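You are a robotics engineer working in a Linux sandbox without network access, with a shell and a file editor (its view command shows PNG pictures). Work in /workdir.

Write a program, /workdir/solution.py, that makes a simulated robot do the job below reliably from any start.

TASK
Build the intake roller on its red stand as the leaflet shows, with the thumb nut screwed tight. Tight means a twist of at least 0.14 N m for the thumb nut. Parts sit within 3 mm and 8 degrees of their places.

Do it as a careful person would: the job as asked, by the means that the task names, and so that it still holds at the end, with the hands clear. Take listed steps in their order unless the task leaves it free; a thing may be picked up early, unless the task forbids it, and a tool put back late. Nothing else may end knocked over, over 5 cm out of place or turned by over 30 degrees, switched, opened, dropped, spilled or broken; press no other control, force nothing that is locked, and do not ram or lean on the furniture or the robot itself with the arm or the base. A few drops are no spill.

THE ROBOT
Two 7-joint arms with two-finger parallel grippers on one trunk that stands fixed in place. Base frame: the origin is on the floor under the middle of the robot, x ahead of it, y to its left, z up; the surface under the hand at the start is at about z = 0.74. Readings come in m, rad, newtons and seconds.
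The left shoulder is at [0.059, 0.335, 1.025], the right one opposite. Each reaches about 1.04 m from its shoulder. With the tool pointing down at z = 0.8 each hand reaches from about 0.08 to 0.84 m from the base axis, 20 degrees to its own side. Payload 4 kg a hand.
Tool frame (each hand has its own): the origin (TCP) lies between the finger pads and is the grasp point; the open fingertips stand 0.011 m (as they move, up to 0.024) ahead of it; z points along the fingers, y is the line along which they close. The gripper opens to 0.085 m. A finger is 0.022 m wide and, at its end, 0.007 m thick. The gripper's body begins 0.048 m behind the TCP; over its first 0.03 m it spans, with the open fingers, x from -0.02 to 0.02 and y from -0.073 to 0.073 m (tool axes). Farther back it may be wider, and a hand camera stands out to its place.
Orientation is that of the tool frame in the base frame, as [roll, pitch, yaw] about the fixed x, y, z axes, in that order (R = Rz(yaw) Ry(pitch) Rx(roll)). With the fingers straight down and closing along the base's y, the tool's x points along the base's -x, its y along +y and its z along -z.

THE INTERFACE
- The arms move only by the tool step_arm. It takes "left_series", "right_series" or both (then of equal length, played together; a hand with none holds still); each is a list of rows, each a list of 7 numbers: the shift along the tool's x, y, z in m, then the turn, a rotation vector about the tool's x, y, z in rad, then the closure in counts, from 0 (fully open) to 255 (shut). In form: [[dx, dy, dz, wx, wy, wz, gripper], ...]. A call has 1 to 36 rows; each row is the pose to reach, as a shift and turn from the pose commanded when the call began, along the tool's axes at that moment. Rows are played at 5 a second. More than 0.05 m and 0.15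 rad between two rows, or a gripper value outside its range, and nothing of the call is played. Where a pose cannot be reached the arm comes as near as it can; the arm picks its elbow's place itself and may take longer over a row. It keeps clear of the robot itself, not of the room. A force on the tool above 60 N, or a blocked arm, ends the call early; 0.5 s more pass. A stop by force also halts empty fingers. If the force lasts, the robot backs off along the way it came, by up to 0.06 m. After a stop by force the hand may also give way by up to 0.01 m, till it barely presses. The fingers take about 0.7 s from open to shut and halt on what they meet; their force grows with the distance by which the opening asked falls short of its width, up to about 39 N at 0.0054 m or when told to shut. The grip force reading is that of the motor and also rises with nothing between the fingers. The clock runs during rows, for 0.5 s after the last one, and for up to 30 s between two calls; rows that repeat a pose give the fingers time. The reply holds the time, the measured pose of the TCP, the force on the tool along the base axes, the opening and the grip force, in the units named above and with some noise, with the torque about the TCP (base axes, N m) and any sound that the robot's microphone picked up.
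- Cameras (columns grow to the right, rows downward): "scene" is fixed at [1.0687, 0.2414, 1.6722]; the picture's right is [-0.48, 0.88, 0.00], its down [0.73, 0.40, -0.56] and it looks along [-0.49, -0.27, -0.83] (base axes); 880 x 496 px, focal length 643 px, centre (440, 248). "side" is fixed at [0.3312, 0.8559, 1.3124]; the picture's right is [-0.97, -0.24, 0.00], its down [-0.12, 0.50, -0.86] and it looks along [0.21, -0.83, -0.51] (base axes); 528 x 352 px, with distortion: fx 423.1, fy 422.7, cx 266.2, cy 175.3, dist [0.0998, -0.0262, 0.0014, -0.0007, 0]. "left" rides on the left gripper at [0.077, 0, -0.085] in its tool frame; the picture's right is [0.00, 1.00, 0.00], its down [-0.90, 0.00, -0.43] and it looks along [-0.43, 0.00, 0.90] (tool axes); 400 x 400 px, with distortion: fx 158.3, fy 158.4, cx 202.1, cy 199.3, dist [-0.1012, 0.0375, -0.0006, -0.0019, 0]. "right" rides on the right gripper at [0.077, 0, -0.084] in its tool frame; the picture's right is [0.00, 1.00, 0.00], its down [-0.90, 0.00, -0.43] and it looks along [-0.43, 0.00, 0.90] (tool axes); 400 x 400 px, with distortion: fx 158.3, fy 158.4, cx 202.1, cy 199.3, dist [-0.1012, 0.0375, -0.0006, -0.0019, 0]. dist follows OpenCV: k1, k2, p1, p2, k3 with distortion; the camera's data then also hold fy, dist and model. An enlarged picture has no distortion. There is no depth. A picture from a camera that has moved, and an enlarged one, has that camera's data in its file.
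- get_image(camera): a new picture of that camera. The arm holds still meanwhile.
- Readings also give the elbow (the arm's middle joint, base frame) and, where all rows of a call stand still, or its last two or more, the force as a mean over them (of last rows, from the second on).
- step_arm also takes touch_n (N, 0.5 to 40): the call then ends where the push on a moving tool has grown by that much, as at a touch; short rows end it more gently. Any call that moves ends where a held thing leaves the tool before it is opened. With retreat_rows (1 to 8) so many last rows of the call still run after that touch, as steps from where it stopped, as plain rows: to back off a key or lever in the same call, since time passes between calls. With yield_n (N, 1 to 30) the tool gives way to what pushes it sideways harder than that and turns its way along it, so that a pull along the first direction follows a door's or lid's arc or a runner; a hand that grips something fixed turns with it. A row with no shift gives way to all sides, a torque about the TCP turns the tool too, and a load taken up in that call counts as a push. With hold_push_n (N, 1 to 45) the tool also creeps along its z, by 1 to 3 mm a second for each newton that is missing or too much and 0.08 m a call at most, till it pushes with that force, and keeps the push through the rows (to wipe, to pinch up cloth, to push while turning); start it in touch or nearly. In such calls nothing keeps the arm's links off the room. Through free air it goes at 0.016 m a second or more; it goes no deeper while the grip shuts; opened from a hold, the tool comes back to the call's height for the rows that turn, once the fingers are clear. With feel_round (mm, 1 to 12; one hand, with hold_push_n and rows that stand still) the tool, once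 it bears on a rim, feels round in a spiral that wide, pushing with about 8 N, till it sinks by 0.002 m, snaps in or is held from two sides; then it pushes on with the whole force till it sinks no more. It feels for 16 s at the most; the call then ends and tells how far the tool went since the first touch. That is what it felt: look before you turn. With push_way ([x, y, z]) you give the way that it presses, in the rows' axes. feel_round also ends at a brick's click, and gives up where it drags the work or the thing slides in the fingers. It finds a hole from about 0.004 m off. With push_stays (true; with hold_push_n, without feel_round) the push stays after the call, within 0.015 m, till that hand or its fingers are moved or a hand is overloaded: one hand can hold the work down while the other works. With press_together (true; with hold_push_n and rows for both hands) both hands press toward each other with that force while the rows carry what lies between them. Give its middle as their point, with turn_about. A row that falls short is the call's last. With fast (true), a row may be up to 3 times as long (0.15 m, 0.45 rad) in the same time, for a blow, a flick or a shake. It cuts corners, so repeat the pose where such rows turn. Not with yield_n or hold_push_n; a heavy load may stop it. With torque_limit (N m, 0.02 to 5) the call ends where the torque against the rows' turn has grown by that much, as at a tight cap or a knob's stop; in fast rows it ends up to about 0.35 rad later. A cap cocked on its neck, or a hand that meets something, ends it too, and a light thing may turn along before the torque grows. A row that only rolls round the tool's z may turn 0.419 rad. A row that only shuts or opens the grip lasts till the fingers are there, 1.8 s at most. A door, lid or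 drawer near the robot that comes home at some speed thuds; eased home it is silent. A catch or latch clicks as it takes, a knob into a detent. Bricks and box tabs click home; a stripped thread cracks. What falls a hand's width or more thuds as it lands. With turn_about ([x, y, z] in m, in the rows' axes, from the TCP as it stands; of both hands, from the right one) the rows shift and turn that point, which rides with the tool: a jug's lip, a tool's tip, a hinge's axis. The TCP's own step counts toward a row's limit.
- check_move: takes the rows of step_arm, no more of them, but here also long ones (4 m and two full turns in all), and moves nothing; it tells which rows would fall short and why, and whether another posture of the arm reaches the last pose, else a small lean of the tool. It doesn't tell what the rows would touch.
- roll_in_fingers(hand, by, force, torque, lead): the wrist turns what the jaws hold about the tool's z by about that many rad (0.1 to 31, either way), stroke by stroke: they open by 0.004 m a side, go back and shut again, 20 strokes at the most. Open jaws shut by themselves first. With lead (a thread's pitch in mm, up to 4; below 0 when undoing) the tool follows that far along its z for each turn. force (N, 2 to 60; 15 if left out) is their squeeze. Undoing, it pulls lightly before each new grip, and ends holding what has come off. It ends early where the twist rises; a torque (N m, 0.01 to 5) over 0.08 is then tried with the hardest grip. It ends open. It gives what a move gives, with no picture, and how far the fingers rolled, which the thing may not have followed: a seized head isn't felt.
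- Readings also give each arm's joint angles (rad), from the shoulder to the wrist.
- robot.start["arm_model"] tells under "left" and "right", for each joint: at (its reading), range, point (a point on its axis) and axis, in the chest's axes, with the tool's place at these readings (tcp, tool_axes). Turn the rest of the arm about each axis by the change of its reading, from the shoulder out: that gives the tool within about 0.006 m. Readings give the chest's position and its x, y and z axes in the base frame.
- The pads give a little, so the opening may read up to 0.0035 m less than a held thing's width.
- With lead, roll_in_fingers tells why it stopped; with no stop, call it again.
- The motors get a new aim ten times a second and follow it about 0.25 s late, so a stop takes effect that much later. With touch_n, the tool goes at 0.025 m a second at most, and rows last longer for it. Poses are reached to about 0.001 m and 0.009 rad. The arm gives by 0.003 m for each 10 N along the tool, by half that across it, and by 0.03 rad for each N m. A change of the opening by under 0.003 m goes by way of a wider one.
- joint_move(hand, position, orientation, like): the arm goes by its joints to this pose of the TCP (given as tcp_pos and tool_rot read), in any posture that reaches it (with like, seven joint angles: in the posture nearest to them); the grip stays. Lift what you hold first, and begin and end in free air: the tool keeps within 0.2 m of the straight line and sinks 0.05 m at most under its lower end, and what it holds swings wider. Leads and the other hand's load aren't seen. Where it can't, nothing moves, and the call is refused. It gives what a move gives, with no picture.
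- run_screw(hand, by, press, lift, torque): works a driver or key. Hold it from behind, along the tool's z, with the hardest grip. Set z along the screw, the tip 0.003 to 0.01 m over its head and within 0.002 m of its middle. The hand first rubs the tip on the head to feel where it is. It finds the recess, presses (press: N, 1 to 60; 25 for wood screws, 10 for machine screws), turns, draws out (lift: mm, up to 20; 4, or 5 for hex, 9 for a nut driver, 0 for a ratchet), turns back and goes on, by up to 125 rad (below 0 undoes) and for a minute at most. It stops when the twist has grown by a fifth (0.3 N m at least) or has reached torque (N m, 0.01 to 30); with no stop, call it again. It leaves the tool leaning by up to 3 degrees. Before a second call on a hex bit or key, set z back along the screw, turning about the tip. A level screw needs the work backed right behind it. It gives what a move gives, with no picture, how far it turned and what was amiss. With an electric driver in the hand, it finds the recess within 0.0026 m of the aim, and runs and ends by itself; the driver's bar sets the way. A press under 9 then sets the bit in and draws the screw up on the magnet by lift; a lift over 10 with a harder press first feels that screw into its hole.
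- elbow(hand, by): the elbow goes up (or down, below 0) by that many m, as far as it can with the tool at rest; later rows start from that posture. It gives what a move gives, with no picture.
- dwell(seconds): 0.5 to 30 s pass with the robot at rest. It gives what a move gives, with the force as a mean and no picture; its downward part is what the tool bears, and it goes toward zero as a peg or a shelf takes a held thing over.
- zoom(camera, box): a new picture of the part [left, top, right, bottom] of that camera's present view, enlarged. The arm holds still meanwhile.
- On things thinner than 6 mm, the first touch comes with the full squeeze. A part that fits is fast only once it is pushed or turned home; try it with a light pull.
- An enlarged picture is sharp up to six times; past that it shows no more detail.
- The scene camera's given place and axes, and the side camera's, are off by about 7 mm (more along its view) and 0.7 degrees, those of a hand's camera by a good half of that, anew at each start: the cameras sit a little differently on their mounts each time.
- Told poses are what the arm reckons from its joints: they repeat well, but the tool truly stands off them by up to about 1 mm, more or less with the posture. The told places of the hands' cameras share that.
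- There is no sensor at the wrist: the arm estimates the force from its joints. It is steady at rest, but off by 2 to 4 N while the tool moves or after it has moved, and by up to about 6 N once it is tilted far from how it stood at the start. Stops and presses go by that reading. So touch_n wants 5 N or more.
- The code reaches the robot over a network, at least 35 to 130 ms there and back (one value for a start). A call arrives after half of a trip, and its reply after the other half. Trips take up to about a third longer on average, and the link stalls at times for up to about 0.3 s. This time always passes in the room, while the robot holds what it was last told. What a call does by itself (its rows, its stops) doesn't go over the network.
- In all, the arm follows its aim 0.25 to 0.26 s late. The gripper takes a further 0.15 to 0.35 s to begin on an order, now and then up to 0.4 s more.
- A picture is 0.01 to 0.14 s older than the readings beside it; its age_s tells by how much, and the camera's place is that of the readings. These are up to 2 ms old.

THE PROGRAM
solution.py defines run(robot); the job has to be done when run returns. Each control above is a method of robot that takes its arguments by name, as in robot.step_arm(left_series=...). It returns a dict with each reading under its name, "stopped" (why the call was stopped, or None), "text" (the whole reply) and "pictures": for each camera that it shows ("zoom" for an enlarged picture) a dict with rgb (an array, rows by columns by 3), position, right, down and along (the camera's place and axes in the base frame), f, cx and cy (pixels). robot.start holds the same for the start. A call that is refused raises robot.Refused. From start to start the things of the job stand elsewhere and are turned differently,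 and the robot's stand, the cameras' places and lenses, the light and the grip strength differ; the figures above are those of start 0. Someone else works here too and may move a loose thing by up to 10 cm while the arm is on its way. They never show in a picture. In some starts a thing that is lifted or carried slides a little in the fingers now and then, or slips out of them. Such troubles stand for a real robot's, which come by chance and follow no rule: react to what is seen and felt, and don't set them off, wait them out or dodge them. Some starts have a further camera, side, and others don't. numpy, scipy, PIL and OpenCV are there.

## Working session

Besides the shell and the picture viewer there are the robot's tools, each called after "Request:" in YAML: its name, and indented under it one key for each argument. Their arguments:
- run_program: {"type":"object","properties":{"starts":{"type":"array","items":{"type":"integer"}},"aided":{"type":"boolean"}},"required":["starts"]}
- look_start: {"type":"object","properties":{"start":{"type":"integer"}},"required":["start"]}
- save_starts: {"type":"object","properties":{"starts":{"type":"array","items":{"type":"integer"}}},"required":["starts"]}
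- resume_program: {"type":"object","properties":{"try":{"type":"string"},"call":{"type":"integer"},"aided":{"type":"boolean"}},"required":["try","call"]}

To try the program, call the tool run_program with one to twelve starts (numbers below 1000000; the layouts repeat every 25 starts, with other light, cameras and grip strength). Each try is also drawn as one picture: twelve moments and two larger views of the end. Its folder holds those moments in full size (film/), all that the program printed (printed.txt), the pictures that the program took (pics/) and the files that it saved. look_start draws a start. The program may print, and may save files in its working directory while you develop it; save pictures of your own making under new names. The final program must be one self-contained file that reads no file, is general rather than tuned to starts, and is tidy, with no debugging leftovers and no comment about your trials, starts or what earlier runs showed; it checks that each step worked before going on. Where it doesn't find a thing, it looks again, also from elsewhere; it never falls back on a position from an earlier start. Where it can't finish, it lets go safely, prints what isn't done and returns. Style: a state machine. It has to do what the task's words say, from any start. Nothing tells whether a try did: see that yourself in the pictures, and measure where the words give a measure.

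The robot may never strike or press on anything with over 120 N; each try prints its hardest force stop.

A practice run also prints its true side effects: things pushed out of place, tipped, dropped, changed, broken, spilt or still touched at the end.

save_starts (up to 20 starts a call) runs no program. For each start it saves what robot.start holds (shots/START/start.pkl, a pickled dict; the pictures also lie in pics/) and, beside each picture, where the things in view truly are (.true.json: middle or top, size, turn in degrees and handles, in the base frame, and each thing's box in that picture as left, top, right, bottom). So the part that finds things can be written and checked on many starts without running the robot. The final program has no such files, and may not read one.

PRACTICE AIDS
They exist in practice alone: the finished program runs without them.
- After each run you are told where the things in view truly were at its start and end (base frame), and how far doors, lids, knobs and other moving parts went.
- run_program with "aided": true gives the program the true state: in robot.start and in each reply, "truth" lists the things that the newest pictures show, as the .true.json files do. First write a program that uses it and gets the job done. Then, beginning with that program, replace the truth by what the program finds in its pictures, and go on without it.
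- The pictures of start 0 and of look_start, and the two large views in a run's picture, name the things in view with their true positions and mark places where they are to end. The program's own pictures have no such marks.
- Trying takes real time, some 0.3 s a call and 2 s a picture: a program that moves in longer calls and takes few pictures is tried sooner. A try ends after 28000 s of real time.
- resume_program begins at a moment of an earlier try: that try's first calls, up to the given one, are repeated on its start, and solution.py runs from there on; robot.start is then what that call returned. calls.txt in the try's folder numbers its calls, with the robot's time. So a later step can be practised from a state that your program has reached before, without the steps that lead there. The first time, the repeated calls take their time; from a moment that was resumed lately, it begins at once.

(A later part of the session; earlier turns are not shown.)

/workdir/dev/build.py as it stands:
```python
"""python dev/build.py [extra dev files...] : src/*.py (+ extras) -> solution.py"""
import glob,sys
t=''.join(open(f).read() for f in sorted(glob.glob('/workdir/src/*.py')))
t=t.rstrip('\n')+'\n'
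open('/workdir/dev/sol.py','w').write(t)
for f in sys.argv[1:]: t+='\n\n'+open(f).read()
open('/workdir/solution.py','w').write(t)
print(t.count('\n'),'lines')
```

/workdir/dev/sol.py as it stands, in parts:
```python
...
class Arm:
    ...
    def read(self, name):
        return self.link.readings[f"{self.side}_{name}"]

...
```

```bash
cd /workdir && cat src/50_world.py src/55_find.py src/60_plan.py
```

```text
# ---------------------------------------------------------------------------- the bench

def box_distance(points, low, high):
    out = np.maximum(np.array(low) - points, points - np.array(high))
    return np.linalg.norm(np.maximum(out, 0), axis=-1) + np.minimum(out.max(-1), 0)


def rod_distance(points, frame, radius, low, high):
    local = carry(inverse(frame), points)
    flat = np.stack([np.hypot(local[..., 0], local[..., 1]), local[..., 2]], -1)
    return box_distance(flat, (-1, low), (radius, high))


def ball_distance(points, balls):
    return np.min([np.linalg.norm(points - ball[:3], axis=-1) - ball[3] for ball in balls], axis=0)


def part_distance(points, thing):
    kind = thing.kind
    distance = rod_distance(points, thing.pose, kind.radius, -kind.height / 2, kind.height / 2)
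    if kind is SHAFT:
        return np.minimum(distance, rod_distance(points, thing.pose, COLLAR_RADIUS, COLLAR_FOOT, COLLAR_TOP))
    return distance


class Bench:
    """What stands where. Board, cradle and leaflet are one set with the stand, and are placed
    from the stand's hub: x towards the leaflet, z up."""

    def __init__(self, hub, arms):
        self.hub, self.arms = hub, arms
        self.loose = []         # things that lie about
        self.built = []         # things on the stand, from the shaft up

    @property
    def wanted(self):
        return LEAFLET_ORDER[len(self.built):]

    @property
    def shaft(self):
        """The seated shaft's pose."""
        return self.hub @ pose(-COLLAR_FOOT * Z) @ spin(30 * DEG)

    def seat(self, kind):
        """The pose in which the next part comes to rest on the stand."""
        if kind is SHAFT:
            return self.shaft
        stack = COLLAR_TOP + sum(thing.kind.height for thing in self.built[1:])
        return self.shaft @ pose(((SHOULDER + NUT_TRAVEL if kind is NUT else stack) + kind.height / 2) * Z)

    def mouth(self, kind):
        """How far over its seat the next part stands when it begins to enter."""
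        rim = self.hub[2, 3] if kind is SHAFT else self.shaft[2, 3] + (STUD_TIP if kind is NUT else SHOULDER)
        return rim - self.seat(kind)[2, 3] + kind.height / 2

    def level(self, point):
        """The height of the surface under a point."""
        local = carry(inverse(self.hub), point)[:2]
        if np.hypot(*local) < STAND_RADIUS:
            return self.hub[2, 3] - PLATE_BELOW_HUB
        if box_distance(np.array([local[0], abs(local[1]), -0.5]), *CRADLE_BLOCK) < 0:
            return self.hub[2, 3] - NOTCH_BELOW_HUB
        on_board = box_distance(local, *BOARD) < 0.004
        return self.hub[2, 3] - (BOARD_BELOW_HUB if on_board else TABLE_BELOW_HUB)

    def from_ground(self, points):
        local = carry(inverse(self.hub), points)
        board = box_distance(local, (*BOARD[0], -1), (*BOARD[1], -BOARD_BELOW_HUB))
        plate = rod_distance(points, self.hub, STAND_RADIUS, -1, -PLATE_BELOW_HUB)
        return np.min([board, plate, local[..., 2] + TABLE_BELOW_HUB], axis=0)

    def from_tall_things(self, points, arm):
        """Distance from the leaflet, the hub and what is built on it, and the other arm."""
        x, y, z = np.moveaxis(carry(inverse(self.hub), points), -1, 0)
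        face = 0.5 * (z + TABLE_BELOW_HUB) - 0.866 * (x - 0.192)
        leaflet = np.max([face, 0.192 - x, abs(y) - 0.213, z - 0.228], axis=0)
        return np.min([leaflet, rod_distance(points, self.hub, HUB.radius, -1, 0),
                       *(part_distance(points, thing) for thing in self.built),
                       *(ball_distance(points, other.bulk) for other in self.arms if other is not arm)], axis=0)

    def from_things(self, points, arm, but=None):
        local = carry(inverse(self.hub), points)
        local[..., 1] = abs(local[..., 1])
        return np.min([self.from_tall_things(points, arm), box_distance(local, *CRADLE_BLOCK),
                       *(part_distance(points, thing) for thing in self.loose if thing is not but)], axis=0)

    def clearance(self, arm, poses, balls, but=None):
        """For each tool pose: how far the balls are from the ground, and from other things."""
        points = balls[:, :3] @ np.swapaxes(poses[..., :3, :3], -1, -2) + poses[..., None, :3, 3]
        return np.array([self.from_ground(points) - balls[:, 3],
                         self.from_things(points, arm, but) - balls[:, 3]]).min(-1)

    def arm_clearance(self, arm, places):
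        """How far the forearm is from the bench and the wrist from the trunk, for joint places."""
        elbow, wrist = places[..., 3, None, :], places[..., 5, None, :]
        forearm = wrist + np.linspace(0, 1, 6)[:, None] * (elbow - wrist)
        room = np.minimum(self.from_ground(forearm), self.from_things(forearm, arm)).min(-1) - 0.06
        return np.minimum(room, wrist[..., 0, 0] - 0.17)


# ---------------------------------------------------------------------------- finding parts

SCAN_ORDER = (GREEN, ORANGE, PULLEY, NUT, BEARING, SHAFT, LONG, SHORT)      # plainest colours first
LOOKALIKES = {SHORT: (BEARING,), LONG: (GREEN, ORANGE)}     # parts whose middle looks like a spacer


def spots(view, colour, radius, level):
    """Places on a level where a roundish patch of a colour shows, the strongest first."""
    size = 0.85 * radius * view.scale(view.subject)
    patches = cv2.GaussianBlur(view.likeness(colour), (0, 0), size)
    xx, xy, yy = (cv2.Sobel(patches, -1, *order) / 4 for order in ((2, 0), (1, 1), (0, 2)))
    bulge = size ** 2 * (-(xx + yy) / 2 - np.hypot((xx - yy) / 2, xy))      # the lesser curvature
    least = 0.02 if colour == "red" else 0.055                              # the red ring is thin
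    peaks = (bulge > least) & (bulge == cv2.dilate(bulge, np.ones((2 * int(size) + 1,) * 2, np.uint8)))
    pixels = np.argwhere(peaks)[np.argsort(-bulge[peaks])][:, ::-1]
    return view.on_level(pixels[view.shows(pixels, size)], level)


def is_news(view, bench, place):
    """Whether the line of sight through a place comes down on the table past all that is known."""
    end = view.on_level(view.project(place), bench.hub[2, 3] - TABLE_BELOW_HUB)
    ray = np.linspace(end, view.eye, 120)[:-12]
    x, y, _ = carry(inverse(bench.hub), end)
    gaps = [bench.from_tall_things(ray, view.arm), *(part_distance(ray, thing) for thing in bench.loose),
            ball_distance(carry(inverse(view.tool), ray), hand_shape(view.arm.width)) - 0.004]
    return -0.37 < x < 0.33 and abs(y) < 0.575 and np.min(gaps) > 0.004


def resting_height(kind, lean):
    return kind.radius * np.sin(lean) + kind.height / 2 * abs(np.cos(lean))


def resting_poses(bench, kind, place):
    """The ways in which a small part may stand, lean or lie at a place."""
    levels = {bench.level(place + step) for step in circle(kind.radius + 0.01, 0, 8)}
    leans = [(0, 1), (14, 6), (26, 10), (38, 12), (56, 14), (74, 18), (90, 24)]
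    leans += [] if kind.reversible else [(180 - lean, count) for lean, count in leans[:-1]]
    poses = []
    for (lean, count), level, twist in itertools.product(leans, levels, (0, 15) if kind is NUT else (0,)):
        for bearing in np.arange(count) * 2 * np.pi / count:
            axes = turn(bearing * Z) @ turn(lean * DEG * Y) @ turn(twist * DEG * Z)
            poses.append(pose((*place[:2], level + resting_height(kind, lean * DEG)), axes))
    return poses


def shaft_poses(view, collar):
    """The ways in which the shaft may lie with its collar at a place: along the strongest lines."""
    ways = circle(1, 0, 720)
    across = np.cross(Z, ways)
    lines = collar + np.linspace(0.02, 0.17, 20)[:, None, None] * ways
    pixels = view.project(lines + np.linspace(-0.01, 0.01, 21)[:, None, None, None] * across)
    steps = np.diff(sample(view.tone, pixels), axis=0) * view.shows(pixels).all(0)[..., None]
    strength = np.linalg.norm(np.median(steps, axis=1), axis=-1).sum(0)
    return [pose(collar - COLLAR_MIDDLE * ways[i] + rise * Z, axes_along(ways[i], across[i]))
            for i in np.argsort(-strength)[:12] for rise in (-0.004, 0.008, 0.02)]


def shaft_at_rest(bench, frame):
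    """The axis, and the height of the middle, with which the shaft lies lowest under a pose."""
    along, slopes = np.linspace(-0.103, 0.092, 40), np.linspace(-0.2, 0.2, 101)
    floors = [bench.level(point) for point in carry(frame, along[:, None] * Z)]
    floors += np.where(abs(along - COLLAR_MIDDLE) < 0.006, COLLAR_RADIUS, FLATS / 2)
    heights = (floors - slopes[:, None] * along).max(1)
    return unit(unit(frame[:3, 2] * [1, 1, 0]) + slopes[heights.argmin()] * Z), heights.min()


def rested(view, bench, kind, fit):
    """A fitted pose, set down on the bench."""
    place, axis = fit.pose[:3, 3], fit.pose[:3, 2]
    if kind is SHAFT:
        ideal, level = shaft_at_rest(bench, fit.pose)
        steady = steadied(view, kind, fit, ideal, level)
        if steady is not fit:
            place, axis = steady.pose[:3, 3], steady.pose[:3, 2]
        elif abs(place[2] - level) < 0.005:
            place, axis = view.on_level(view.project(place), level), ideal
        return pose(place, axes_along(axis, np.cross(Z, axis)))
    ideal = Z if abs(axis[2]) > 0.5 else unit(axis * [1, 1, 0])
    steady = steadied(view, kind, fit, ideal, bench.level(place) + resting_height(kind, np.arccos(ideal[2])))
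    if steady is not fit:
        return steady.pose
    foot = place + kind.radius * unit(axis[2] * axis - Z)
    gap, ray = bench.level(foot) + resting_height(kind, lean_of(fit.pose)) - place[2], place - view.eye
    return shifted(fit.pose, ray * gap / ray[2] * (abs(gap) < 0.06 * np.linalg.norm(ray)))


def examine(view, bench, kind, place, reach, guesses):
    """The thing at a place: one of the kind supposed, a lookalike of it, or None."""
    for other in (*LOOKALIKES.get(kind, ()), kind):
        if view.likeness(FIGURES[other].colour).max() < 0.5:
            continue
        poses = (guesses if other is kind else []) + ([] if other is SHAFT else resting_poses(bench, other, place))
        fit = locate(view, other, poses, reach)
        if (other is SHAFT or fit.colour > 0.2) and fit.edges + 0.2 * fit.colour > 0.7:
            thing = Thing(other, rested(view, bench, other, fit))
            if other is kind or part_distance(view.on_level(view.project(place), thing.place[2]), thing) < 0.005:
                return thing
    return None


def scan(arm, bench, point, half_size):
    """Adds the parts round a point that the bench does not have yet."""
    wide, level = arm.look(point, half_size), bench.hub[2, 3] - 0.02
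    for kind in SCAN_ORDER:
        if not {kind, *LOOKALIKES.get(kind, ())} & set(bench.wanted):
            continue
        for place in spots(wide, FIGURES[kind].colour, COLLAR_RADIUS if kind is SHAFT else kind.radius, level):
            if is_news(wide, bench, place):
                view = arm.look(place, 0.2 if kind is SHAFT else 0.05)
                thing = examine(view, bench, kind, place, 0.014, shaft_poses(view, place) if kind is SHAFT else [])
                if thing and all(part_distance(thing.place, known) > 0 for known in bench.loose):
                    bench.loose.append(thing)


def sight_load(view, holder):
    """The pose of what an arm holds, or None. The pads keep it in the plane between them."""
    kind, tool = holder.load.kind, holder.pose
    expected = tool @ holder.load.pose
    watched = view.arm is not holder

    def between_pads(frame):
        local = inverse(tool) @ frame
        return [5000 * watched * local[1, 3], 500 * local[1, 2]]

    swings = np.arange(-8, 9) * (1.5 if kind is SHAFT else 3) * DEG
    guesses = [tool @ pose(axes=turn(swing * Y)) @ holder.load.pose for swing in swings]
    fit = locate(view, kind, guesses, 0.012, between_pads)
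    if not watched:
        fit = steadied(view, kind, fit, expected[:3, 2], expected[2, 3])
    return twin(kind, fit.pose, expected) if fit.edges > 0.5 else None


def sight_shaft(view, bench):
    """The seated shaft's pose, leaning as a view of its tip has it, or None."""
    tip, foot = bench.shaft @ pose(SHOULDER * Z), bench.hub[:3, 3] - 0.01 * Z

    def in_socket(frame):
        local = inverse(tip) @ frame
        return np.r_[30000 * local[2, 3], 3000 * local[:2, 2], 300 * local[1, 0]]

    guesses = [tip, *(shifted(tip, step) for step in circle(0.005, 0, 6))]
    fit = locate(view, TIP, guesses, 0.003, in_socket, rounds=1)
    axes = axes_along(unit(fit.pose[:3, 3] - foot), tip[:3, 0])
    return pose(fit.pose[:3, 3], axes) @ pose(-SHOULDER * Z) if fit.edges > 0.54 else None


def sight_on_shaft(view, kind, seat, highest):
    """The pose of a part that is seen on the shaft, up to `highest` over its seat, or None."""
    def on_axis(frame):
        local = inverse(seat) @ frame
        return np.r_[2000 * local[:2, 3], 200 * local[:2, 2], 30000 * min(local[2, 3] + 0.003, 0)]

    guesses = [seat @ pose(rise * Z) for rise in np.arange(-0.002, highest + 0.008, 0.002)]
    fit = locate(view, kind, guesses, 0.002, on_axis)
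    return twin(kind, fit.pose, seat) if fit.edges + 0.3 * fit.colour > 0.6 else None
# ---------------------------------------------------------------------------- planning

HEADINGS = np.arange(-180, 180, 15) * DEG
TRAVEL_MARGINS, TIGHT_MARGINS = (0.04, 0.012), (0.02, 0.004)    # from the ground, from things
APPROACH, RETREAT = 0.045, 0.06
EYE = np.array([0.077, 0, -0.085])              # about where a hand's camera sits

# For each tilt of the hand against a part's axis: how far the pads' low corner stands past
# that axis, and the cost of such a hold.
HOLD_TILTS = {0: (-0.011, 1.0), 15: (-0.008, 0.8), 35: (-0.002, 0.5), 54: (0.003, 0.0),
              66: (0.004, 0.5), 78: (0.005, 0.7), 90: (0.0065, 0.7)}


def effort(arm, bench, tours):
    """A cost for each list of poses that the tool goes through from the arm's home: low for easy
    postures, infinite where the arm cannot go."""
    if not len(tours):
        return np.zeros(0)
    paths = [np.concatenate([arm.line(arm.home, stops[0], 14), arm.through([stops[0], *stops], count=3)[2:]])
             for stops in tours]
    joints, slack, places = arm.linkage.follow(arm.home_joints, np.array(paths))
    room = bench.arm_clearance(arm, places[:, 13:]).min(1)
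    cost = 4 * np.maximum(0.6 - slack, 0) + 0.15 * np.linalg.norm(joints - arm.home_joints, axis=1)
    return np.where((slack > 0.03) & (room > 0), cost + 15 * np.maximum(0.06 - room, 0), np.inf)


def exits(bench, frame):
    """The ways by which a hand may leave a pose, each a list of poses."""
    back, over = 0.09 * backward(frame), max(bench.hub[2, 3] + 0.27 - frame[2, 3], 0.03) * Z
    away = 0.04 * unit((frame - bench.hub)[:3, 3] * [1, 1, 0])
    steps = ([], [0.04 * Z], [0.1 * Z], [back], [back + 0.06 * Z], [away + 0.06 * Z], [over],
             [back / 2 + over], [away + over], [0.05 * Z, back + over])
    return [[shifted(frame, step) for step in way] for way in steps]


def route(arm, bench, stops):
    """A free way to the first of some poses, such that the arm can go on through the others,
    or None. Wide margins come first, and the posture that the arm would have from home."""
    balls, rooms, second_best = arm.shape, {}, None

    def room(a, b):
        key = a.tobytes() + b.tobytes()
        if key not in rooms:
            rooms[key] = bench.clearance(arm, arm.line(a, b, shift=0.01), balls).min(1)
        return rooms[key]

    def length(way):
        return sum(apart(a, b)[0] + 0.03 for a, b in zip(way, way[1:]))

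    at_ends = bench.clearance(arm, np.array([arm.goal, stops[0]]), balls).min(1) - 0.001
    planned = arm.linkage.follow(arm.home_joints, arm.through([arm.home, *stops])[None])[0][0]
    for margins, between in itertools.product((TRAVEL_MARGINS, TIGHT_MARGINS), ([], [arm.home])):
        margins = np.minimum(margins, at_ends)
        ways = sorted(([arm.goal, *out, *between, *back[::-1], stops[0]]
                       for out in exits(bench, arm.goal) for back in exits(bench, stops[0])), key=length)
        free = (way for way in ways if all((room(a, b) >= margins).all() for a, b in zip(way, way[1:])))
        for way in itertools.islice(free, 12):
            path = arm.through(way)
            joints, slack, places = arm.linkage.follow(arm.joints, arm.through([*way, *stops[1:]])[None])
            if slack[0] > 0 and bench.arm_clearance(arm, places[0, len(path) // 4:]).min() > -0.01:
                if abs(joints[0] - planned).max() < 1.0:
                    return path
                second_best = path if second_best is None else second_best
    return second_best


def backward(tool):
    """The level direction in which a hand draws back."""
    return unit(np.cross(tool[:3, 1], Z))


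def viewpoints(arm, bench, point, distance, tilt, bearing, headings):
    """Tool poses, best first, from which the camera has a free view of a point that lies
    `bearing` off the tool's z, towards the fingers."""
    seen_at = arm.camera[:3, 3] + distance * np.array([-np.sin(bearing), 0, np.cos(bearing)])
    poses = np.array([pose(point - aim(heading, tilt) @ seen_at, aim(heading, tilt)) for heading in headings])
    sight = np.column_stack([np.linspace(arm.camera[:3, 3], seen_at, 12)[:-3], np.full(9, 0.005)])
    cost = effort(arm, bench, poses[:, None]) + 0.5 * np.arange(len(poses))
    cost += 3 * (bench.clearance(arm, poses, sight)[1] < 0)
    cost[(bench.clearance(arm, poses, hand_shape(OPEN_WIDTH)).T < TRAVEL_MARGINS).any(1)] = np.inf
    return [poses[i] for i in np.argsort(cost) if np.isfinite(cost[i])]


@dataclass
class Hold:
    tool: np.ndarray        # the tool's pose in the part's frame
    width: float
    cost: float


def side_hold(kind, tilt, lift, cost=0, shallower=0):
    """A hold on a part's round, the pads' low corner `lift` over the part's lower end."""
    axes = aim(0, tilt * DEG)
    corner = np.array([HOLD_TILTS[tilt][0] - shallower, 0, lift - kind.height / 2])
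    return Hold(pose(corner - axes @ [-PAD_HALF, 0, fingertip(kind.width)], axes), kind.width, cost)


def end_hold(kind, depth, cost):
    """A hold on a part's two ends, the fingertips `depth` past its axis."""
    return Hold(pose((fingertip(kind.height) - depth) * X, np.column_stack([-Y, Z, -X])), kind.height, cost)


def holds(kind, aside):
    """The ways to hold a part. More of them serve to set it aside than to fit it."""
    if kind is SHAFT:
        return [side_hold(kind, tilt, lift, cost + 15 * abs(lift - 0.079), shallower)
                for tilt, shallower, cost in ((90, 0, 0), (78, 0, 0.3), (90, 0.003, 1.5))
                for lift in np.arange(0.039, 0.19, 0.02)]
    best = np.clip(kind.height / 5, 0.002, 0.004)
    lifts = [lift for lift in (best, best + 0.002, best + 0.005, best + 0.01) if lift <= kind.height - 0.005]
    found = [side_hold(kind, tilt, lift, cost + 2 * (lift - best) / (kind.height - lift))
             for tilt, (_, cost) in HOLD_TILTS.items() for lift in lifts]
    if aside:
        found += [end_hold(kind, 0.005, 0.5), end_hold(kind, -0.001, 1)]
        found += [] if kind.reversible else [Hold(FLIP @ hold.tool, hold.width, hold.cost) for hold in found]
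    return found


def way_in(grasp):
    """The poses by which a hand comes down to a grasp, in the plane of its pads."""
    up = unit(Z - grasp[2, 1] * grasp[:3, 1])
    return [shifted(grasp, share * APPROACH * up) for share in (1, 0.5, 0.25, 0)]


def way_on(bench, kind, tool, part):
    """For a tool that holds a part on its seat: the poses beside the shaft's tip, with the tip in
    the camera's view past the part, then over the tip, on the seat and drawn back."""
    rise = bench.mouth(kind) + 0.006 + (kind not in (SHAFT, NUT)) * (STUD_TIP - SHOULDER)
    over, back = shifted(tool, rise * part[:3, 2]), backward(tool)
    eye = carry(tool, EYE) - part[:3, 3]
    slope = (eye @ back + kind.radius) / (eye[2] - kind.height / 2)
    stand_off = max(0.04, kind.radius + 0.01 + slope * (kind.height + 0.022))
    beside = shifted(over, 0.012 * Z if kind is SHAFT else stand_off * back)
    return [beside, over, tool, tool @ pose(-RETREAT * Z)]


def release_width(kind):
    return kind.width + 0.012


@dataclass
class Plan:
    arm: Arm
    thing: Thing
    cost: float
    grasp: np.ndarray       # the tool's pose on the bench
    opening: float          # of the fingers, on their way to the grasp
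    width: float            # of the fingers, shut on the part
    held: np.ndarray        # the part's pose in the tool frame
    seat: np.ndarray        # the part's pose where it is to go
    aside: bool             # whether that is a free place on the bench instead of the stand


def room_on_shaft(arm, bench, kind, tours):
    """The hand's least clearance on each of some ways on to the shaft."""
    poses = np.concatenate([tours, np.linspace(tours[:, 1], tours[:, 2], 12, axis=1)[:, 1:-1]], 1)
    return np.min([bench.clearance(arm, poses, hand_shape(width)).min((0, 2))
                   for width in (kind.width, release_width(kind))], axis=0)


def seats_on_stand(arm, bench, kind, hold):
    """A held part's seat, turned to each of the HEADINGS, and the costs of bringing it there."""
    seats = [bench.seat(kind) @ spin(heading) for heading in HEADINGS]
    tours = np.array([way_on(bench, kind, seat @ hold.tool, seat) for seat in seats])
    free = room_on_shaft(arm, bench, kind, tours) > 0.001
    costs = np.full(len(seats), np.inf)
    costs[free] = effort(arm, bench, tours[free])
    return seats, costs


def seats_aside(arm, bench, kind, hold):
    """Poses, upright or lying, at the freest place on the board, and the costs of setting a
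    held part down there and taking it up again."""
    places = carry(bench.hub, [(x, y * arm.sign, -BOARD_BELOW_HUB)
                               for x in (-0.06, 0, 0.06) for y in (0.15, 0.22, 0.29)])
    place = places[bench.from_things(places, arm).argmax()]
    seats, costs = [], []
    for heading, lean in itertools.product(HEADINGS[::2], np.array([0, 90, -90]) * DEG):
        seat = pose(place + resting_height(kind, abs(lean)) * Z, turn(heading * Z) @ turn(lean * Y))
        tool = seat @ hold.tool
        ground, things = bench.clearance(arm, tool, hand_shape(hold.width + 0.016))
        if comes_from_above(tool) and ground > -0.007 and things > 0.008:
            lift = max(0.001 - ground, 0) * Z
            again = pose(place, aim(heading + np.pi * (lean < 0), 0)) if lean else tool
            seats.append(shifted(seat, lift))
            costs.append(abs(lean) + effort(arm, bench, [[shifted(tool, lift)], [again]]).sum())
    return seats, np.array(costs)


def comes_from_above(tool):
    return tool[2, 2] < -0.35 and abs(tool[2, 1]) < 0.65 and tool[2, 0] > -0.6


def grasps(arm, bench, thing, hold):
    """The free ways to take a thing with a given hold, as (cost, heading, tool pose, opening)."""
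    kind, found = thing.kind, []
    for flip, heading in itertools.product([np.eye(4), FLIP][:1 + kind.reversible], HEADINGS):
        grasp = thing.pose @ flip @ spin(heading) @ hold.tool
        across_corners = abs(np.sin(3 * heading)) if kind is SHAFT else 0
        if comes_from_above(grasp):
            found.append((abs(grasp[2, 1]) + 3 * across_corners, heading, grasp))
    if not found:
        return []
    ways = np.array([way_in(grasp) for _, _, grasp in found])
    shut = bench.clearance(arm, ways[:, -1], hand_shape(hold.width), thing)
    results = []
    for gap, gap_cost in ((0.016, 0), (0.008, 0.5)):
        ground, things = np.minimum(shut, bench.clearance(arm, ways, hand_shape(hold.width + gap), thing).min(2))
        extra = gap_cost + 150 * np.maximum(0.008 - things, 0) + 500 * np.maximum(0.002 - ground, 0)
        results += [(cost + more, heading, grasp, hold.width + gap)
                    for (cost, heading, grasp), more, free in zip(found, extra, (ground > 0.0005) & (things > 0.002))
                    if free]
    return results


def plan_move(arm, bench, thing, bias, aside):
    """The cheapest way for an arm to bring a thing on to the stand, or else aside to where it
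    can be gripped better; or None. `bias` gives a further cost of a grasp."""
    kind, best = thing.kind, None
    for hold in sorted(holds(kind, aside), key=lambda hold: hold.cost):
        if best and hold.cost > best.cost - 0.3:
            break
        options = grasps(arm, bench, thing, hold)
        if not options:
            continue
        seats, placing = (seats_aside if aside else seats_on_stand)(arm, bench, kind, hold)
        if not np.isfinite(placing).any():
            continue
        reaching = effort(arm, bench, [way_in(grasp)[::3] for _, _, grasp, _ in options])
        for (cost, heading, grasp, opening), reach in zip(options, reaching):
            fitting = placing
            if kind.hexagonal and not aside:
                fitting = np.where(abs(np.sin(3 * (HEADINGS - heading))) < 0.01, placing, np.inf)
            cost += hold.cost + reach + fitting.min() + bias(grasp)
            if cost < (best.cost if best else np.inf):
                best = Plan(arm, thing, cost, grasp, opening, hold.width, inverse(spin(heading) @ hold.tool),
                            seats[fitting.argmin()] @ spin(-heading), aside)
    return best


def plan_screwing(arms, bench, nut):
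    """The arm and the grasp, as near to straight down as it reaches, for turning the nut."""
    for lean in np.arange(0, 6) * DEG:
        options = []
        for arm in arms:
            outward = unit((nut.place - arm.linkage.points[1]) * [1, 1, 0])
            grip = pose(nut.place, turn(lean * np.cross(outward, Z)))
            tools = [grip @ spin(heading) @ side_hold(NUT, 0, 0.005).tool for heading in HEADINGS]
            costs = effort(arm, bench, [[tool @ pose(-0.015 * Z), tool] for tool in tools])
            options += [(cost, arm, tool) for cost, tool in zip(costs, tools) if np.isfinite(cost)]
        if options:
            return min(options, key=lambda option: option[0])[1:]
    raise Trouble("the thumb nut is out of reach")
```

```bash
cd /workdir && cat src/70_job.py; cat dev/trace.py
```

```text
# ---------------------------------------------------------------------------- the job

class State(Enum):
    FIND_STAND = auto()
    CALIBRATE = auto()
    SURVEY = auto()
    CHOOSE = auto()
    APPROACH = auto()
    GRIP = auto()
    SET_ASIDE = auto()
    CARRY = auto()
    ALIGN = auto()
    OFFER = auto()
    LOWER = auto()
    RELEASE = auto()
    REGRIP = auto()
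    SCREW = auto()
    RECOVER = auto()
    GIVE_UP = auto()
    DONE = auto()


# Heading (for the left arm), tilt and bearing in degrees, and distance.
HUB_VIEWS = ((-75, 10, 10, 0.38), (70, 20, 30, 0.19), (-100, 54, 40, 0.18), (-90, 35, -10, 0.2), (-10, 54, 15, 0.21))
# Shifts in mm and turns in degrees with which a part that catches is offered again.
NUDGES = ((0, 0, 0), (0, 0, 0), (1.4, 0, 3), (-1.4, 0, -3), (0.7, 1.2, -3), (-0.7, -1.2, 3), (-0.7, 1.2, 5), (0.7, -1.2, -5))
LIGHT_TOUCH, TOUCH = 6, 10
SEATED, TIGHT_TWIST = 0.0035, 0.2
AWKWARD = 5             # the cost of a move over which a part may better be set aside first
MOST_SETBACKS = 8       # with any one part


class Job:
    """Each state's method does one step, checks it and gives the next state."""

    def __init__(self, robot):
        self.link = Link(robot)
        self.arms = [Arm(self.link, side) for side in ("left", "right")]
        self.bench = Bench(pose((0.62, 0, TABLE_GUESS + TABLE_BELOW_HUB)), self.arms)
        self.calibrated = False
        self.plan = None
        self.bad_grasps = []
        self.setbacks = self.surveys = self.offers = 0

    def run(self, state=State.FIND_STAND):
        while state is not State.DONE:
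            try:
                state = getattr(self, state.name.lower())()
            except Trouble as trouble:
                print(f"{state.name}: {trouble}")
                state = State.RECOVER if self.bear_setback() else State.GIVE_UP

    # ------------------------------------------------------------------------ moves

    def travel(self, arm, stops):
        path = route(arm, self.bench, stops)
        if path is None and apart(arm.goal, arm.home)[0] > 0.01 and not arm.load:
            self.go_home(arm)
            path = route(arm, self.bench, stops)
        if path is None:
            self.bad_grasps += [self.plan.grasp] if self.plan else []
            raise Trouble(f"the {arm.side} hand has no free way")
        if not arm.play(path):
            if arm.load:
                self.check_load()
            raise Trouble(f"the {arm.side} hand was stopped on its way")
        arm.trim()

    def go_home(self, arm):
        if apart(arm.goal, arm.home)[0] > 0.01:
            path = route(arm, self.bench, [arm.home])
            if path is None or not arm.play(path):
                arm.slide(shifted(arm.goal, max(arm.home[2, 3] + 0.03 - arm.goal[2, 3], 0) * Z))
        if abs(arm.joints - arm.home_joints).max() > 0.2 or apart(arm.pose, arm.goal)[0] > 0.0025:
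            arm.reset()

    def take_viewpoint(self, arm, point, distance, tilt, bearing, headings):
        """Tells whether the hand got to a place from which it sees the point."""
        options = viewpoints(arm, self.bench, point, distance, tilt * DEG, bearing * DEG, np.array(headings) * DEG)
        if options:
            self.travel(arm, options[:1])
        return bool(options)

    def take_station(self, arm, point):
        """Brings a camera high over a point of the table; from another side in each survey."""
        tilt, bearing, heading = ((10, 10, -90), (25, 10, -60), (20, 0, -30))[self.surveys % 3]
        return self.take_viewpoint(arm, point, 0.41, tilt, bearing, (heading + np.array([0, 15, -15, 30])) * arm.sign)

    def bias(self, grasp):
        return sum(3 for bad in self.bad_grasps if (np.array(apart(bad, grasp)) < (0.015, 0.3)).all())

    def bias_from_here(self, grasp):
        return self.bias(grasp) + 2 * apart(grasp, self.plan.arm.goal)[1]

    def put_down(self, arm, tool):
        """Sets the load on the bench, with the tool at a pose."""
        self.travel(arm, [shifted(tool, APPROACH * Z), tool])
        arm.slide(tool, shift=0.005, touch_n=TOUCH)
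        arm.load = None
        arm.open_to(self.plan.opening)
        arm.slide(way_in(arm.goal)[0], shift=0.015)

    def roll(self, arm, most, twist):
        """Rolls the nut in the fingers by up to `most` rad; tells whether the twist was reached."""
        for _ in range(round(most / 15)):
            reply = self.link.call("roll_in_fingers", hand=arm.side, by=15, force=15, torque=twist, lead=PITCH_MM)
            arm.goal = arm.pose
            if reply["stopped"]:
                return "torque asked for" in reply["stopped"]
        return False

    # ------------------------------------------------------------------------ checks

    @property
    def other_arm(self):
        return next(arm for arm in self.arms if arm is not self.plan.arm)

    @property
    def holding(self):
        return abs(self.plan.arm.width - self.plan.width) < 0.0035

    @property
    def rise(self):
        """How far the held part is over its seat."""
        arm = self.plan.arm
        return (arm.pose @ arm.load.pose - self.plan.seat)[2, 3]

    @property
    def safe_depth(self):
        """How far the held part must have entered to be past its lead-in."""
        return 0.012 if self.plan.thing.kind is SHAFT else 0.005

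    def bear_setback(self):
        """Counts a setback; tells whether to go on."""
        self.setbacks += 1
        return self.setbacks < MOST_SETBACKS

    def check_load(self):
        self.link.rest()
        if not self.holding:
            raise Trouble(f"the {self.plan.thing.kind.name} has left the fingers")

    def measure_load(self):
        """Looks how the part sits in the fingers; the shaft is measured against the hub."""
        arm, hub = self.plan.arm, self.bench.hub
        self.check_load()
        if arm.load.kind is SHAFT:
            view = self.other_arm.look(hub[:3, 3] + 0.04 * Z, 0.06)
            seen = sight_hub(view, hub)
            if seen is not None:
                view.tool = shifted(view.tool, hub[:3, 3] - view.on_level(view.project(seen[:3, 3]), hub[2, 3]))
        else:
            view = arm.look(carry(arm.pose, arm.load.place), arm.load.kind.radius + 0.015)
        seen = sight_load(view, arm)
        if seen is not None:
            arm.load.pose = inverse(arm.pose) @ seen

    def find_on_shaft(self, arm, kind, seat, highest):
        """A part's pose on the shaft, or None. Unless it is plainly on its seat, it is looked at
        from the side as well."""
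        middle = carry(seat, (COLLAR_MIDDLE if kind is SHAFT else highest / 2) * Z)
        half_size = kind.radius + 0.02 + highest / 2
        seen = sight_on_shaft(arm.look(middle, half_size), kind, seat, highest)
        if seen is None or abs(seen - seat)[2, 3] > SEATED:
            headings = arm.angles(arm.goal)[0] / DEG + np.array([0, 20, -20, 40, -40])
            if self.take_viewpoint(arm, middle, 0.18 + highest / 2, 66, 10, headings):
                seen = sight_on_shaft(arm.look(middle, half_size), kind, seat, highest)
        return seen

    # ------------------------------------------------------------------------ states

    def find_stand(self):
        level = self.bench.hub[2, 3]
        for arm in self.arms:
            arm.reset()
        for side_step, arm in itertools.product((0.12, 0.4), self.arms):
            point = np.array([0.58, side_step * arm.sign, TABLE_GUESS])
            if self.take_station(arm, point):
                for place in spots(arm.look(point, 0.3), "maroon", STAND_RADIUS, level):
                    view = arm.look(place, 0.07)
                    hub = sight_hub(view, pose(place))
                    if hub is not None:
                        self.bench.hub = pose(view.on_level(view.project(hub[:3, 3]), level))
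                        return State.CALIBRATE
            self.go_home(arm)
        self.surveys += 1
        raise Trouble("the stand is not in sight")

    def calibrate(self):
        """Views of the hub from several sides give its pose and how each camera sits."""
        sightings, hub = [], self.bench.hub
        for arm in sorted(self.arms, key=lambda arm: -apart(arm.goal, arm.home)[0]):
            seen = []
            for heading, tilt, bearing, distance in HUB_VIEWS:
                headings = (heading + np.array([0, -15, 15, -30])) * arm.sign
                if self.take_viewpoint(arm, hub[:3, 3], distance, tilt, bearing, headings):
                    view = arm.look(hub[:3, 3], 0.04)
                    seen.append((view, sight_hub(view, hub)))
            seen = [(view, frame) for view, frame in seen if frame is not None]
            if len(seen) < 3:
                raise Trouble(f"the {arm.side} camera does not make out the stand's hub")
            sightings += seen
            self.go_home(arm)
        self.bench.hub, self.calibrated = calibrate(sightings, hub), True
        return State.SURVEY

    def survey(self):
        bench = self.bench
        bench.loose = []
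        for arm in self.arms:
            for side_step in (0.40, 0.13):
                middle = np.array([0.58, bench.hub[1, 3] + side_step * arm.sign, TABLE_GUESS])
                if self.take_station(arm, middle):
                    for ahead in (0.02, -0.17, 0.21):
                        scan(arm, bench, middle + ahead * X, 0.19)
            self.go_home(arm)
        self.surveys += 1
        if not any(thing.kind is bench.wanted[0] for thing in bench.loose):
            raise Trouble(f"no {bench.wanted[0].name} is in sight")
        return State.CHOOSE

    def choose(self):
        for arm in self.arms:
            self.go_home(arm)
        kind = self.bench.wanted[0]
        things = [thing for thing in self.bench.loose if thing.kind is kind]
        if not things:
            return State.SURVEY
        plans = []
        for aside in (False, True):
            if not aside or (kind is not SHAFT and all(plan.cost > AWKWARD for plan in plans)):
                plans += filter(None, (plan_move(arm, self.bench, thing, self.bias, aside)
                                       for thing in things for arm in self.arms))
        if not plans:
            raise Trouble(f"the {kind.name} cannot be gripped where it lies")
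        self.plan = min(plans, key=lambda plan: plan.cost + 2 * plan.aside)
        return State.APPROACH

    def approach(self):
        """Goes over the part, looks at it and its neighbours afresh, and settles the grasp."""
        bench, arm, thing = self.bench, self.plan.arm, self.plan.thing
        kind = thing.kind
        arm.open_to(self.plan.opening)
        self.travel(arm, way_in(self.plan.grasp)[::3])
        view = arm.look(thing.place, max(kind.radius, kind.height / 2) + 0.018)
        seen = examine(view, bench, kind, thing.place, 0.01, swayed(thing.pose, 5 * DEG))
        seen = seen if seen and seen.kind is kind else None
        if seen:
            thing.pose = twin(kind, seen.pose, thing.pose)
        else:
            bench.loose.remove(thing)
        scan(arm, bench, thing.place, 0.13)
        plan = seen and plan_move(arm, bench, thing, self.bias_from_here, self.plan.aside)
        if not plan:
            return State.CHOOSE if self.bear_setback() else State.GIVE_UP
        if plan.opening != self.plan.opening:
            arm.open_to(plan.opening)
        self.plan = plan
        return State.GRIP

    def grip(self):
        plan, arm, kind = self.plan, self.plan.arm, self.plan.thing.kind
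        way = way_in(plan.grasp)[::3]
        self.travel(arm, way)
        self.bad_grasps.append(plan.grasp)
        arm.slide(plan.grasp, shift=0.005, touch_n=TOUCH)
        if apart(arm.pose, plan.grasp)[0] < 0.004:
            arm.open_to(0)
            if self.holding:
                self.bad_grasps.pop()
                self.bench.loose.remove(plan.thing)
                arm.load = Thing(kind, plan.held)
                arm.slide(shifted(arm.goal, APPROACH * Z), shift=0.015)
                return State.SET_ASIDE if plan.aside else State.CARRY
            arm.open_to(plan.opening)
        arm.slide(way[0], shift=0.015)
        raise Trouble(f"the {kind.name} was not gripped")

    def set_aside(self):
        """Puts a part that lay awkwardly on a free place, upright or on its side."""
        plan = self.plan
        self.check_load()
        self.put_down(plan.arm, plan.seat @ inverse(plan.held))
        self.bench.loose.append(Thing(plan.thing.kind, plan.seat))
        return State.CHOOSE if self.bear_setback() else State.GIVE_UP

    def carry(self):
        """Brings the part beside the shaft's tip; the other hand comes to watch the shaft itself."""
        arm, seat = self.plan.arm, self.plan.seat
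        self.check_load()
        self.travel(arm, way_on(self.bench, arm.load.kind, seat @ inverse(arm.load.pose), seat))
        if arm.load.kind is SHAFT:
            across = arm.angles(arm.goal)[0] / DEG + np.array([90, 105, 120, 135]) * arm.sign
            self.take_viewpoint(self.other_arm, self.bench.hub[:3, 3] + 0.04 * Z, 0.22, 54, 10, across)
        return State.ALIGN

    def align(self):
        """Measures the part in the fingers and the shaft's tip with the same camera."""
        bench, arm = self.bench, self.plan.arm
        kind, shaft = arm.load.kind, bench.shaft
        self.measure_load()
        if kind is not SHAFT:
            shaft = sight_shaft(arm.look(carry(shaft, SHOULDER * Z), 0.02), bench)
            if shaft is None:
                raise Trouble("the shaft's tip is not in its place")
        self.plan.seat = twin(kind, shaft @ inverse(bench.shaft) @ bench.seat(kind), arm.pose @ arm.load.pose)
        self.offers = 0
        return State.OFFER

    def offer(self):
        """Enters the part with a light touch; one that catches is offered again, a little aside."""
        bench, arm, seat = self.bench, self.plan.arm, self.plan.seat
        kind, (x, y, angle) = arm.load.kind, NUDGES[self.offers]
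        tool = shifted(seat, np.array([x, y, 0]) / 1000) @ spin(angle * DEG) @ inverse(arm.load.pose)
        beside, over, _, _ = way_on(bench, kind, tool, seat)
        if not self.offers:
            if room_on_shaft(arm, bench, kind, np.array([[beside, over, tool]]))[0] < -0.003:
                raise Trouble(f"the {kind.name} has turned too far in the fingers")
            arm.slide(over, shift=0.02)
        mouth, depth = bench.mouth(kind), self.safe_depth
        high, near, deep = (shifted(tool, (mouth + rise) * seat[:3, 2]) for rise in (0.005, 0.002, -depth - 0.002))
        if arm.play(arm.through([arm.goal, high, near], shift=0.004), touch_n=TOUCH):
            arm.trim()
            arm.play(arm.through([arm.goal, near, deep], shift=0.0015), touch_n=LIGHT_TOUCH if kind is NUT else TOUCH)
        if not self.holding:
            return State.RELEASE
        if self.rise < mouth - depth:
            return State.LOWER
        self.offers += 1
        if self.offers < len(NUDGES):
            arm.slide(shifted(arm.goal, 0.005 * Z))
            self.measure_load()
            return State.OFFER
        if kind not in (SHAFT, NUT) and self.rise < mouth + 0.003:
            return State.RELEASE        # lifting a part that is wedged would draw the shaft out
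        arm.slide(over, shift=0.01)
        arm.slide(beside, shift=0.02)
        raise Trouble(f"the {kind.name} does not go on")

    def lower(self):
        """Guides the part down to its seat, for as long as it gives."""
        arm, kind = self.plan.arm, self.plan.arm.load.kind
        seat = self.plan.seat = twin(kind, self.bench.seat(kind), arm.pose @ arm.load.pose)
        before = np.inf
        while self.rise < before - 0.002 and self.holding:
            before = self.rise
            arm.slide(shifted(seat @ inverse(arm.load.pose), -0.005 * Z), shift=0.005, touch_n=TOUCH)
            if self.rise < SEATED:
                break
        return State.RELEASE

    def release(self):
        """Lets go, draws back and looks where the part is on the shaft."""
        bench, arm = self.bench, self.plan.arm
        kind, rise, seat = arm.load.kind, max(self.rise, 0), self.bench.seat(arm.load.kind)
        self.plan.held, arm.load = arm.load.pose, None
        arm.slide(shifted(arm.goal, (arm.pose - arm.goal)[2, 3] * Z))
        arm.open_to(release_width(kind))
        arm.slide(arm.goal @ pose(-RETREAT * Z), shift=0.02)
        seen = self.find_on_shaft(arm, kind, seat, rise)
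        if seen is None:
            raise Trouble(f"the {kind.name} is not on the stand")
        if seen[2, 3] > seat[2, 3] + SEATED:
            self.plan.thing.pose = twin(kind, seen, self.plan.seat)
            return State.REGRIP if self.bear_setback() else State.GIVE_UP
        bench.built.append(Thing(kind, seat))
        self.setbacks, self.bad_grasps = 0, []
        return State.CHOOSE if bench.wanted else State.SCREW

    def regrip(self):
        """Takes hold again of a part that hangs over its seat."""
        arm, thing = self.plan.arm, self.plan.thing
        kind, seat = thing.kind, self.plan.seat
        grasp = shifted(seat, (thing.pose - seat)[2, 3] * Z) @ inverse(self.plan.held)
        self.travel(arm, [grasp @ pose(-RETREAT * Z), grasp])
        if arm.slide(grasp, shift=0.005, touch_n=TOUCH):
            arm.open_to(0)
        arm.load = Thing(kind, inverse(arm.pose) @ thing.pose)
        if not self.holding:
            return State.RELEASE
        if self.rise < self.bench.mouth(kind) - self.safe_depth:
            return State.LOWER
        beside, over, _, _ = way_on(self.bench, kind, seat @ inverse(self.plan.held), seat)
        arm.slide(over, shift=0.01)
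        arm.slide(beside, shift=0.02)
        return State.ALIGN

    def screw(self):
        """Turns the nut till the twist is there, and looks whether it has come right down."""
        bench, nut = self.bench, self.bench.built[-1]
        for arm in self.arms:
            self.go_home(arm)
        arm, grasp = plan_screwing(self.arms, bench, nut)
        arm.open_to(release_width(NUT))
        self.travel(arm, [grasp @ pose(-0.015 * Z), grasp])
        tight = arm.slide(grasp, shift=0.005, touch_n=TOUCH) and self.roll(arm, 60, TIGHT_TWIST)
        arm.open_to(release_width(NUT))
        arm.slide(arm.goal @ pose(-0.02 * Z))
        seat = shifted(bench.seat(NUT), -NUT_TRAVEL * Z)
        seen = self.find_on_shaft(arm, NUT, seat, NUT_TRAVEL)
        if seen is None:
            bench.built.pop()
            raise Trouble("the thumb nut is not on the stud")
        nut.pose = shifted(seat, (seen - seat)[2, 3] * Z)
        if not tight or seen[2, 3] > seat[2, 3] + SEATED:
            raise Trouble("the thumb nut has not come tight")
        self.go_home(arm)
        print("The roller is built and the thumb nut is tight.")
        return State.DONE

    def recover(self):
        """Puts back what is held, clears the hands and looks over the bench again."""
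        self.let_go()
        if not self.calibrated:
            return State.FIND_STAND
        return State.SURVEY if self.bench.wanted else State.SCREW

    def let_go(self):
        self.link.rest()
        for arm in self.arms:
            if arm.load and arm.width > 0.005:
                self.put_down(arm, self.plan.grasp)
            arm.load = None
        for arm in self.arms:
            self.go_home(arm)

    def give_up(self):
        try:
            self.let_go()
        except Trouble as trouble:
            print(f"The hands could not be cleared: {trouble}")
        left = [f"fit the {kind.name}" for kind in self.bench.wanted] + ["screw the thumb nut tight"]
        print("Not done: " + ", ".join(left) + ".")
        return State.DONE


def run(robot):
    Job(robot).run()
# ---- development tracing (not part of the final program)
import pickle as _pk, time as _tm, traceback as _tb, os as _os
_G=dict(t0=_tm.time(),views=[],job=None,state='',n=0)
def _log(*a):
    with open('log.txt','a') as f: print(*a,file=f)
def _f(v,d=1): return np.array2string(np.round(np.asarray(v,float),d),separator=',',suppress_small=True,max_line_width=300).replace(' ','')
_call=Link.call
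def _lcall(self,control,**kw):
    _G['n']+=1
    r=_call(self,control,**kw)
    if control not in('zoom','dwell'):
        side=kw.get('hand') or ('left' if 'left_series' in kw else 'right'); R=self.readings
        extra=[l[:230] for l in r['text'].split('\n') if not l.startswith(('left_','right_','chest','clock','stopped','truth')) and l.strip() and 'joints allow a turn' not in l]
        _log('  #%d'%_G['n'],control[:5],side[0],len(kw.get(side+'_series',[])),'t',R['clock'],_f(np.array(R[side+'_tcp_pos'])*1000),'F',_f(R[side+'_ft_force'],0),'w %.1f'%(1000*R[side+'_width']),'q',_f(R[side+'_joint angles'],2),r['stopped'] or '',extra or '')
    return r
Link.call=_lcall
_look=Arm.look
def _alook(self,point,half):
    v=_look(self,point,half); pic=dict(self.link.readings['pictures']['zoom'])
    v.no=len(_G['views'])
    _G['views'].append(dict(state=_G['state'],side=self.side,pic=pic,tool=self.pose,point=np.array(point),half=half,mount=self.mount,err=self.mount_error,grey=self.grey,width=self.width,fits=[],call=_G['n'],
        load=(self.load.kind.name,self.load.pose) if self.load else None,built=len(_G['job'].bench.built),hub=_G['job'].bench.hub,truth=self.link.readings.get('truth')))
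    return v
Arm.look=_alook
_locate=locate
def locate(view,kind,guesses,reach,*a,**k):
    fit=_locate(view,kind,guesses,reach,*a,**k)
    _G['views'][view.no]['fits'].append((kind.name,fit.pose,fit.edges,fit.colour,guesses[0]))
    _log('  fit v%d'%view.no,kind.name,'e %.2f c %.2f s %.0f'%(fit.edges,fit.colour,fit.score),_f(fit.pose[:3,3]*1000),'lean %.1f'%(lean_of(fit.pose)/DEG))
    return fit
def _wrap(name,show):
    fn=globals()[name]
    def g(*a):
        r=fn(*a); _log('  '+name,show(r,*a)); return r
    globals()[name]=g
def _rel(a,b):
    return 'None' if b is None else '%s %s'%(_f((b-a)[:3,3]*1000),_f(turn_of(b[:3,:3]@a[:3,:3].T)/DEG))
_wrap('sight_load',lambda r,v,h:_rel(h.pose@h.load.pose,r))
_wrap('sight_shaft',lambda r,v,b:_rel(b.shaft@pose(SHOULDER*Z),None if r is None else r@pose(SHOULDER*Z)))
_wrap('sight_on_shaft',lambda r,v,k,s,h:'%s touch %.1f'%(_rel(s,r),h*1000))
_wrap('calibrate',lambda r,s,h:'%s yaw %.2f n %d'%(_f(r[:3,3]*1000),r[1,0]/DEG,len(s)))
def _state(name):
    fn=getattr(Job,name)
    def g(self):
        _G['job']=self; _G['state']=name; b=self.bench; p=self.plan
        _log(name.upper(),b.wanted[0].name if b.wanted else '','real %.0f'%(_tm.time()-_G['t0']),'call',_G['n'],
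             '%s cost %.1f tilt %.0f head %.0f>%.0f open %.0f'%(p.arm.side,p.cost,np.arccos(-p.held[2,2])/DEG,p.arm.angles(p.grasp)[0]/DEG,p.arm.angles(p.seat@inverse(p.held))[0]/DEG,p.opening*1000) if name in('approach','grip') else '')
        if name in('offer','lower','release') and p.arm.load: _log('  rise %.1f mouth %.1f'%(1000*self.rise,1000*b.mouth(p.arm.load.kind)),'track',_f((p.arm.pose-p.arm.goal)[:3,3]*1000))
        _save(self,name)
        if name=='choose':
            _pk.dump(_G['views'],open('views.pkl','wb'))
            if len(b.built)>=STOP_AT: return State.DONE
        try: r=fn(self)
        except Trouble as e: _log('TROUBLE',e); raise
        if name=='survey': _log('  loose',[(t.kind.name[:5],_f(t.place*1000,0),round(lean_of(t.pose)/DEG)) for t in b.loose])
        return r
    setattr(Job,name,g)
for _s in State:
    if _s is not State.DONE: _state(_s.name.lower())
STOP_AT=99; RESUME=None
import io as _io
_NAMED={k:v for k,v in list(globals().items()) if isinstance(v,Kind) or (isinstance(v,type) and v in(Job,Link,Arm,Linkage,Bench,Thing,Plan))}
def _save(job,name):
    class P(_pk.Pickler):
        def persistent_id(s,o):
            if o is job.link.robot: return 'robot'
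            if o is job.link.readings: return 'readings'
            if isinstance(o,(Kind,type)): return next((k for k,v in _NAMED.items() if v is o),None)
    f=_io.BytesIO(); lens=[a.lens for a in job.arms]
    for a in job.arms: a.lens=dict(a.lens,rgb=np.zeros(a.lens['rgb'].shape[:2]+(0,),np.uint8))
    P(f).dump(job)
    for a,l in zip(job.arms,lens): a.lens=l
    with open('states.pkl','ab') as o: _pk.dump((_G['n'],name,f.getvalue()),o)
def _load(robot,run,call,state=None):
    readings=dict(robot.start)
    class U(_pk.Unpickler):
        def persistent_load(s,k): return robot if k=='robot' else readings if k=='readings' else _NAMED[k]
    with open('/workdir/runs/%s/states.pkl'%run,'rb') as f:
        while True:
            n,name,data=_pk.load(f)
            if n==call: break
    _G['n']=n
    return U(_io.BytesIO(data)).load(),State[(state or name).upper()]
def run(robot):
    try:
        if RESUME:
            job,state=_load(robot,*RESUME); HOOK(job); job.run(state)
        else: Job(robot).run()
    except Exception: _log(_tb.format_exc()); print('CRASH',_tb.format_exc()[-200:])
    finally: _pk.dump(_G['views'],open('views.pkl','wb')); _log('END real %.0f'%(_tm.time()-_G['t0']))
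def HOOK(job): pass
```

```bash
cd /workdir && cat > /tmp/w/lint.py <<'EOF'
import ast,re,sys,collections
src=open('/workdir/dev/sol.py').read(); t=ast.parse(src)
names=collections.Counter(re.findall(r'[A-Za-z_][A-Za-z_0-9]*',src))
defs=set()
for n in ast.walk(t):
    if isinstance(n,(ast.FunctionDef,ast.ClassDef)): defs.add(n.name)
    if isinstance(n,ast.Name) and isinstance(n.ctx,ast.Store): defs.add(n.id)
    if isinstance(n,ast.Attribute) and isinstance(n.ctx,ast.Store): defs.add(n.attr)
    if isinstance(n,ast.arg): defs.add(n.arg)
    if isinstance(n,(ast.Import,ast.ImportFrom)):
        for a in n.names: defs.add(a.asname or a.name)
print('once',[d for d in sorted(defs) if names[d]<2])
# unused locals/args per function
for f in ast.walk(t):
    if isinstance(f,ast.FunctionDef):
        st={n.id for n in ast.walk(f) if isinstance(n,ast.Name) and isinstance(n.ctx,ast.Store)}|{a.arg for a in f.args.args}
        ld={n.id for n in ast.walk(f) if isinstance(n,ast.Name) and isinstance(n.ctx,ast.Load)}
        u=st-ld-{'_','self'}
        if u: print('unused in',f.name,u)
for i,l in enumerate(src.split('\n'),1):
    if len(l)>120: print('long',i,len(l))
    if l.rstrip()!=l: print('trail',i)
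L=src.split('\n')
for i,l in enumerate(L):
    if l.startswith('# -----') and (L[i-1].strip() or L[i+1].strip()): print('header spacing',i+1,l[-20:])
EOF
python dev/build.py dev/trace.py; python /tmp/w/lint.py; python -m pyflakes --version; python -m pycodestyle --version; ls runs | tail -30; df -h /workdir | tail -1
```

```text
1863 lines
once ['align', 'approach', 'choose', 'find_stand', 'give_up', 'offer', 'recover', 'regrip', 'release', 'set_aside']
long 640 121
long 1358 125
header spacing 1078 ----------- planning
020_start1014
020_start1016
020_start1023
021_start2003
021_start2006
021_start2007
021_start2008
021_start2012
021_start2015
021_start2018
021_start2019
021_start2021
021_start2022
021_start2023
021_start2024
022_start1
022_start16
022_start20
022_start4
022_start8
022_start9
023_start14
023_start15
023_start16
023_start17
023_start2
023_start20
023_start3
023_start4
024_start2019
/dev/vda        252G  9.3G   72G  12% /
python3.13: No module named pyflakes
python3.13: No module named pycodestyle
```

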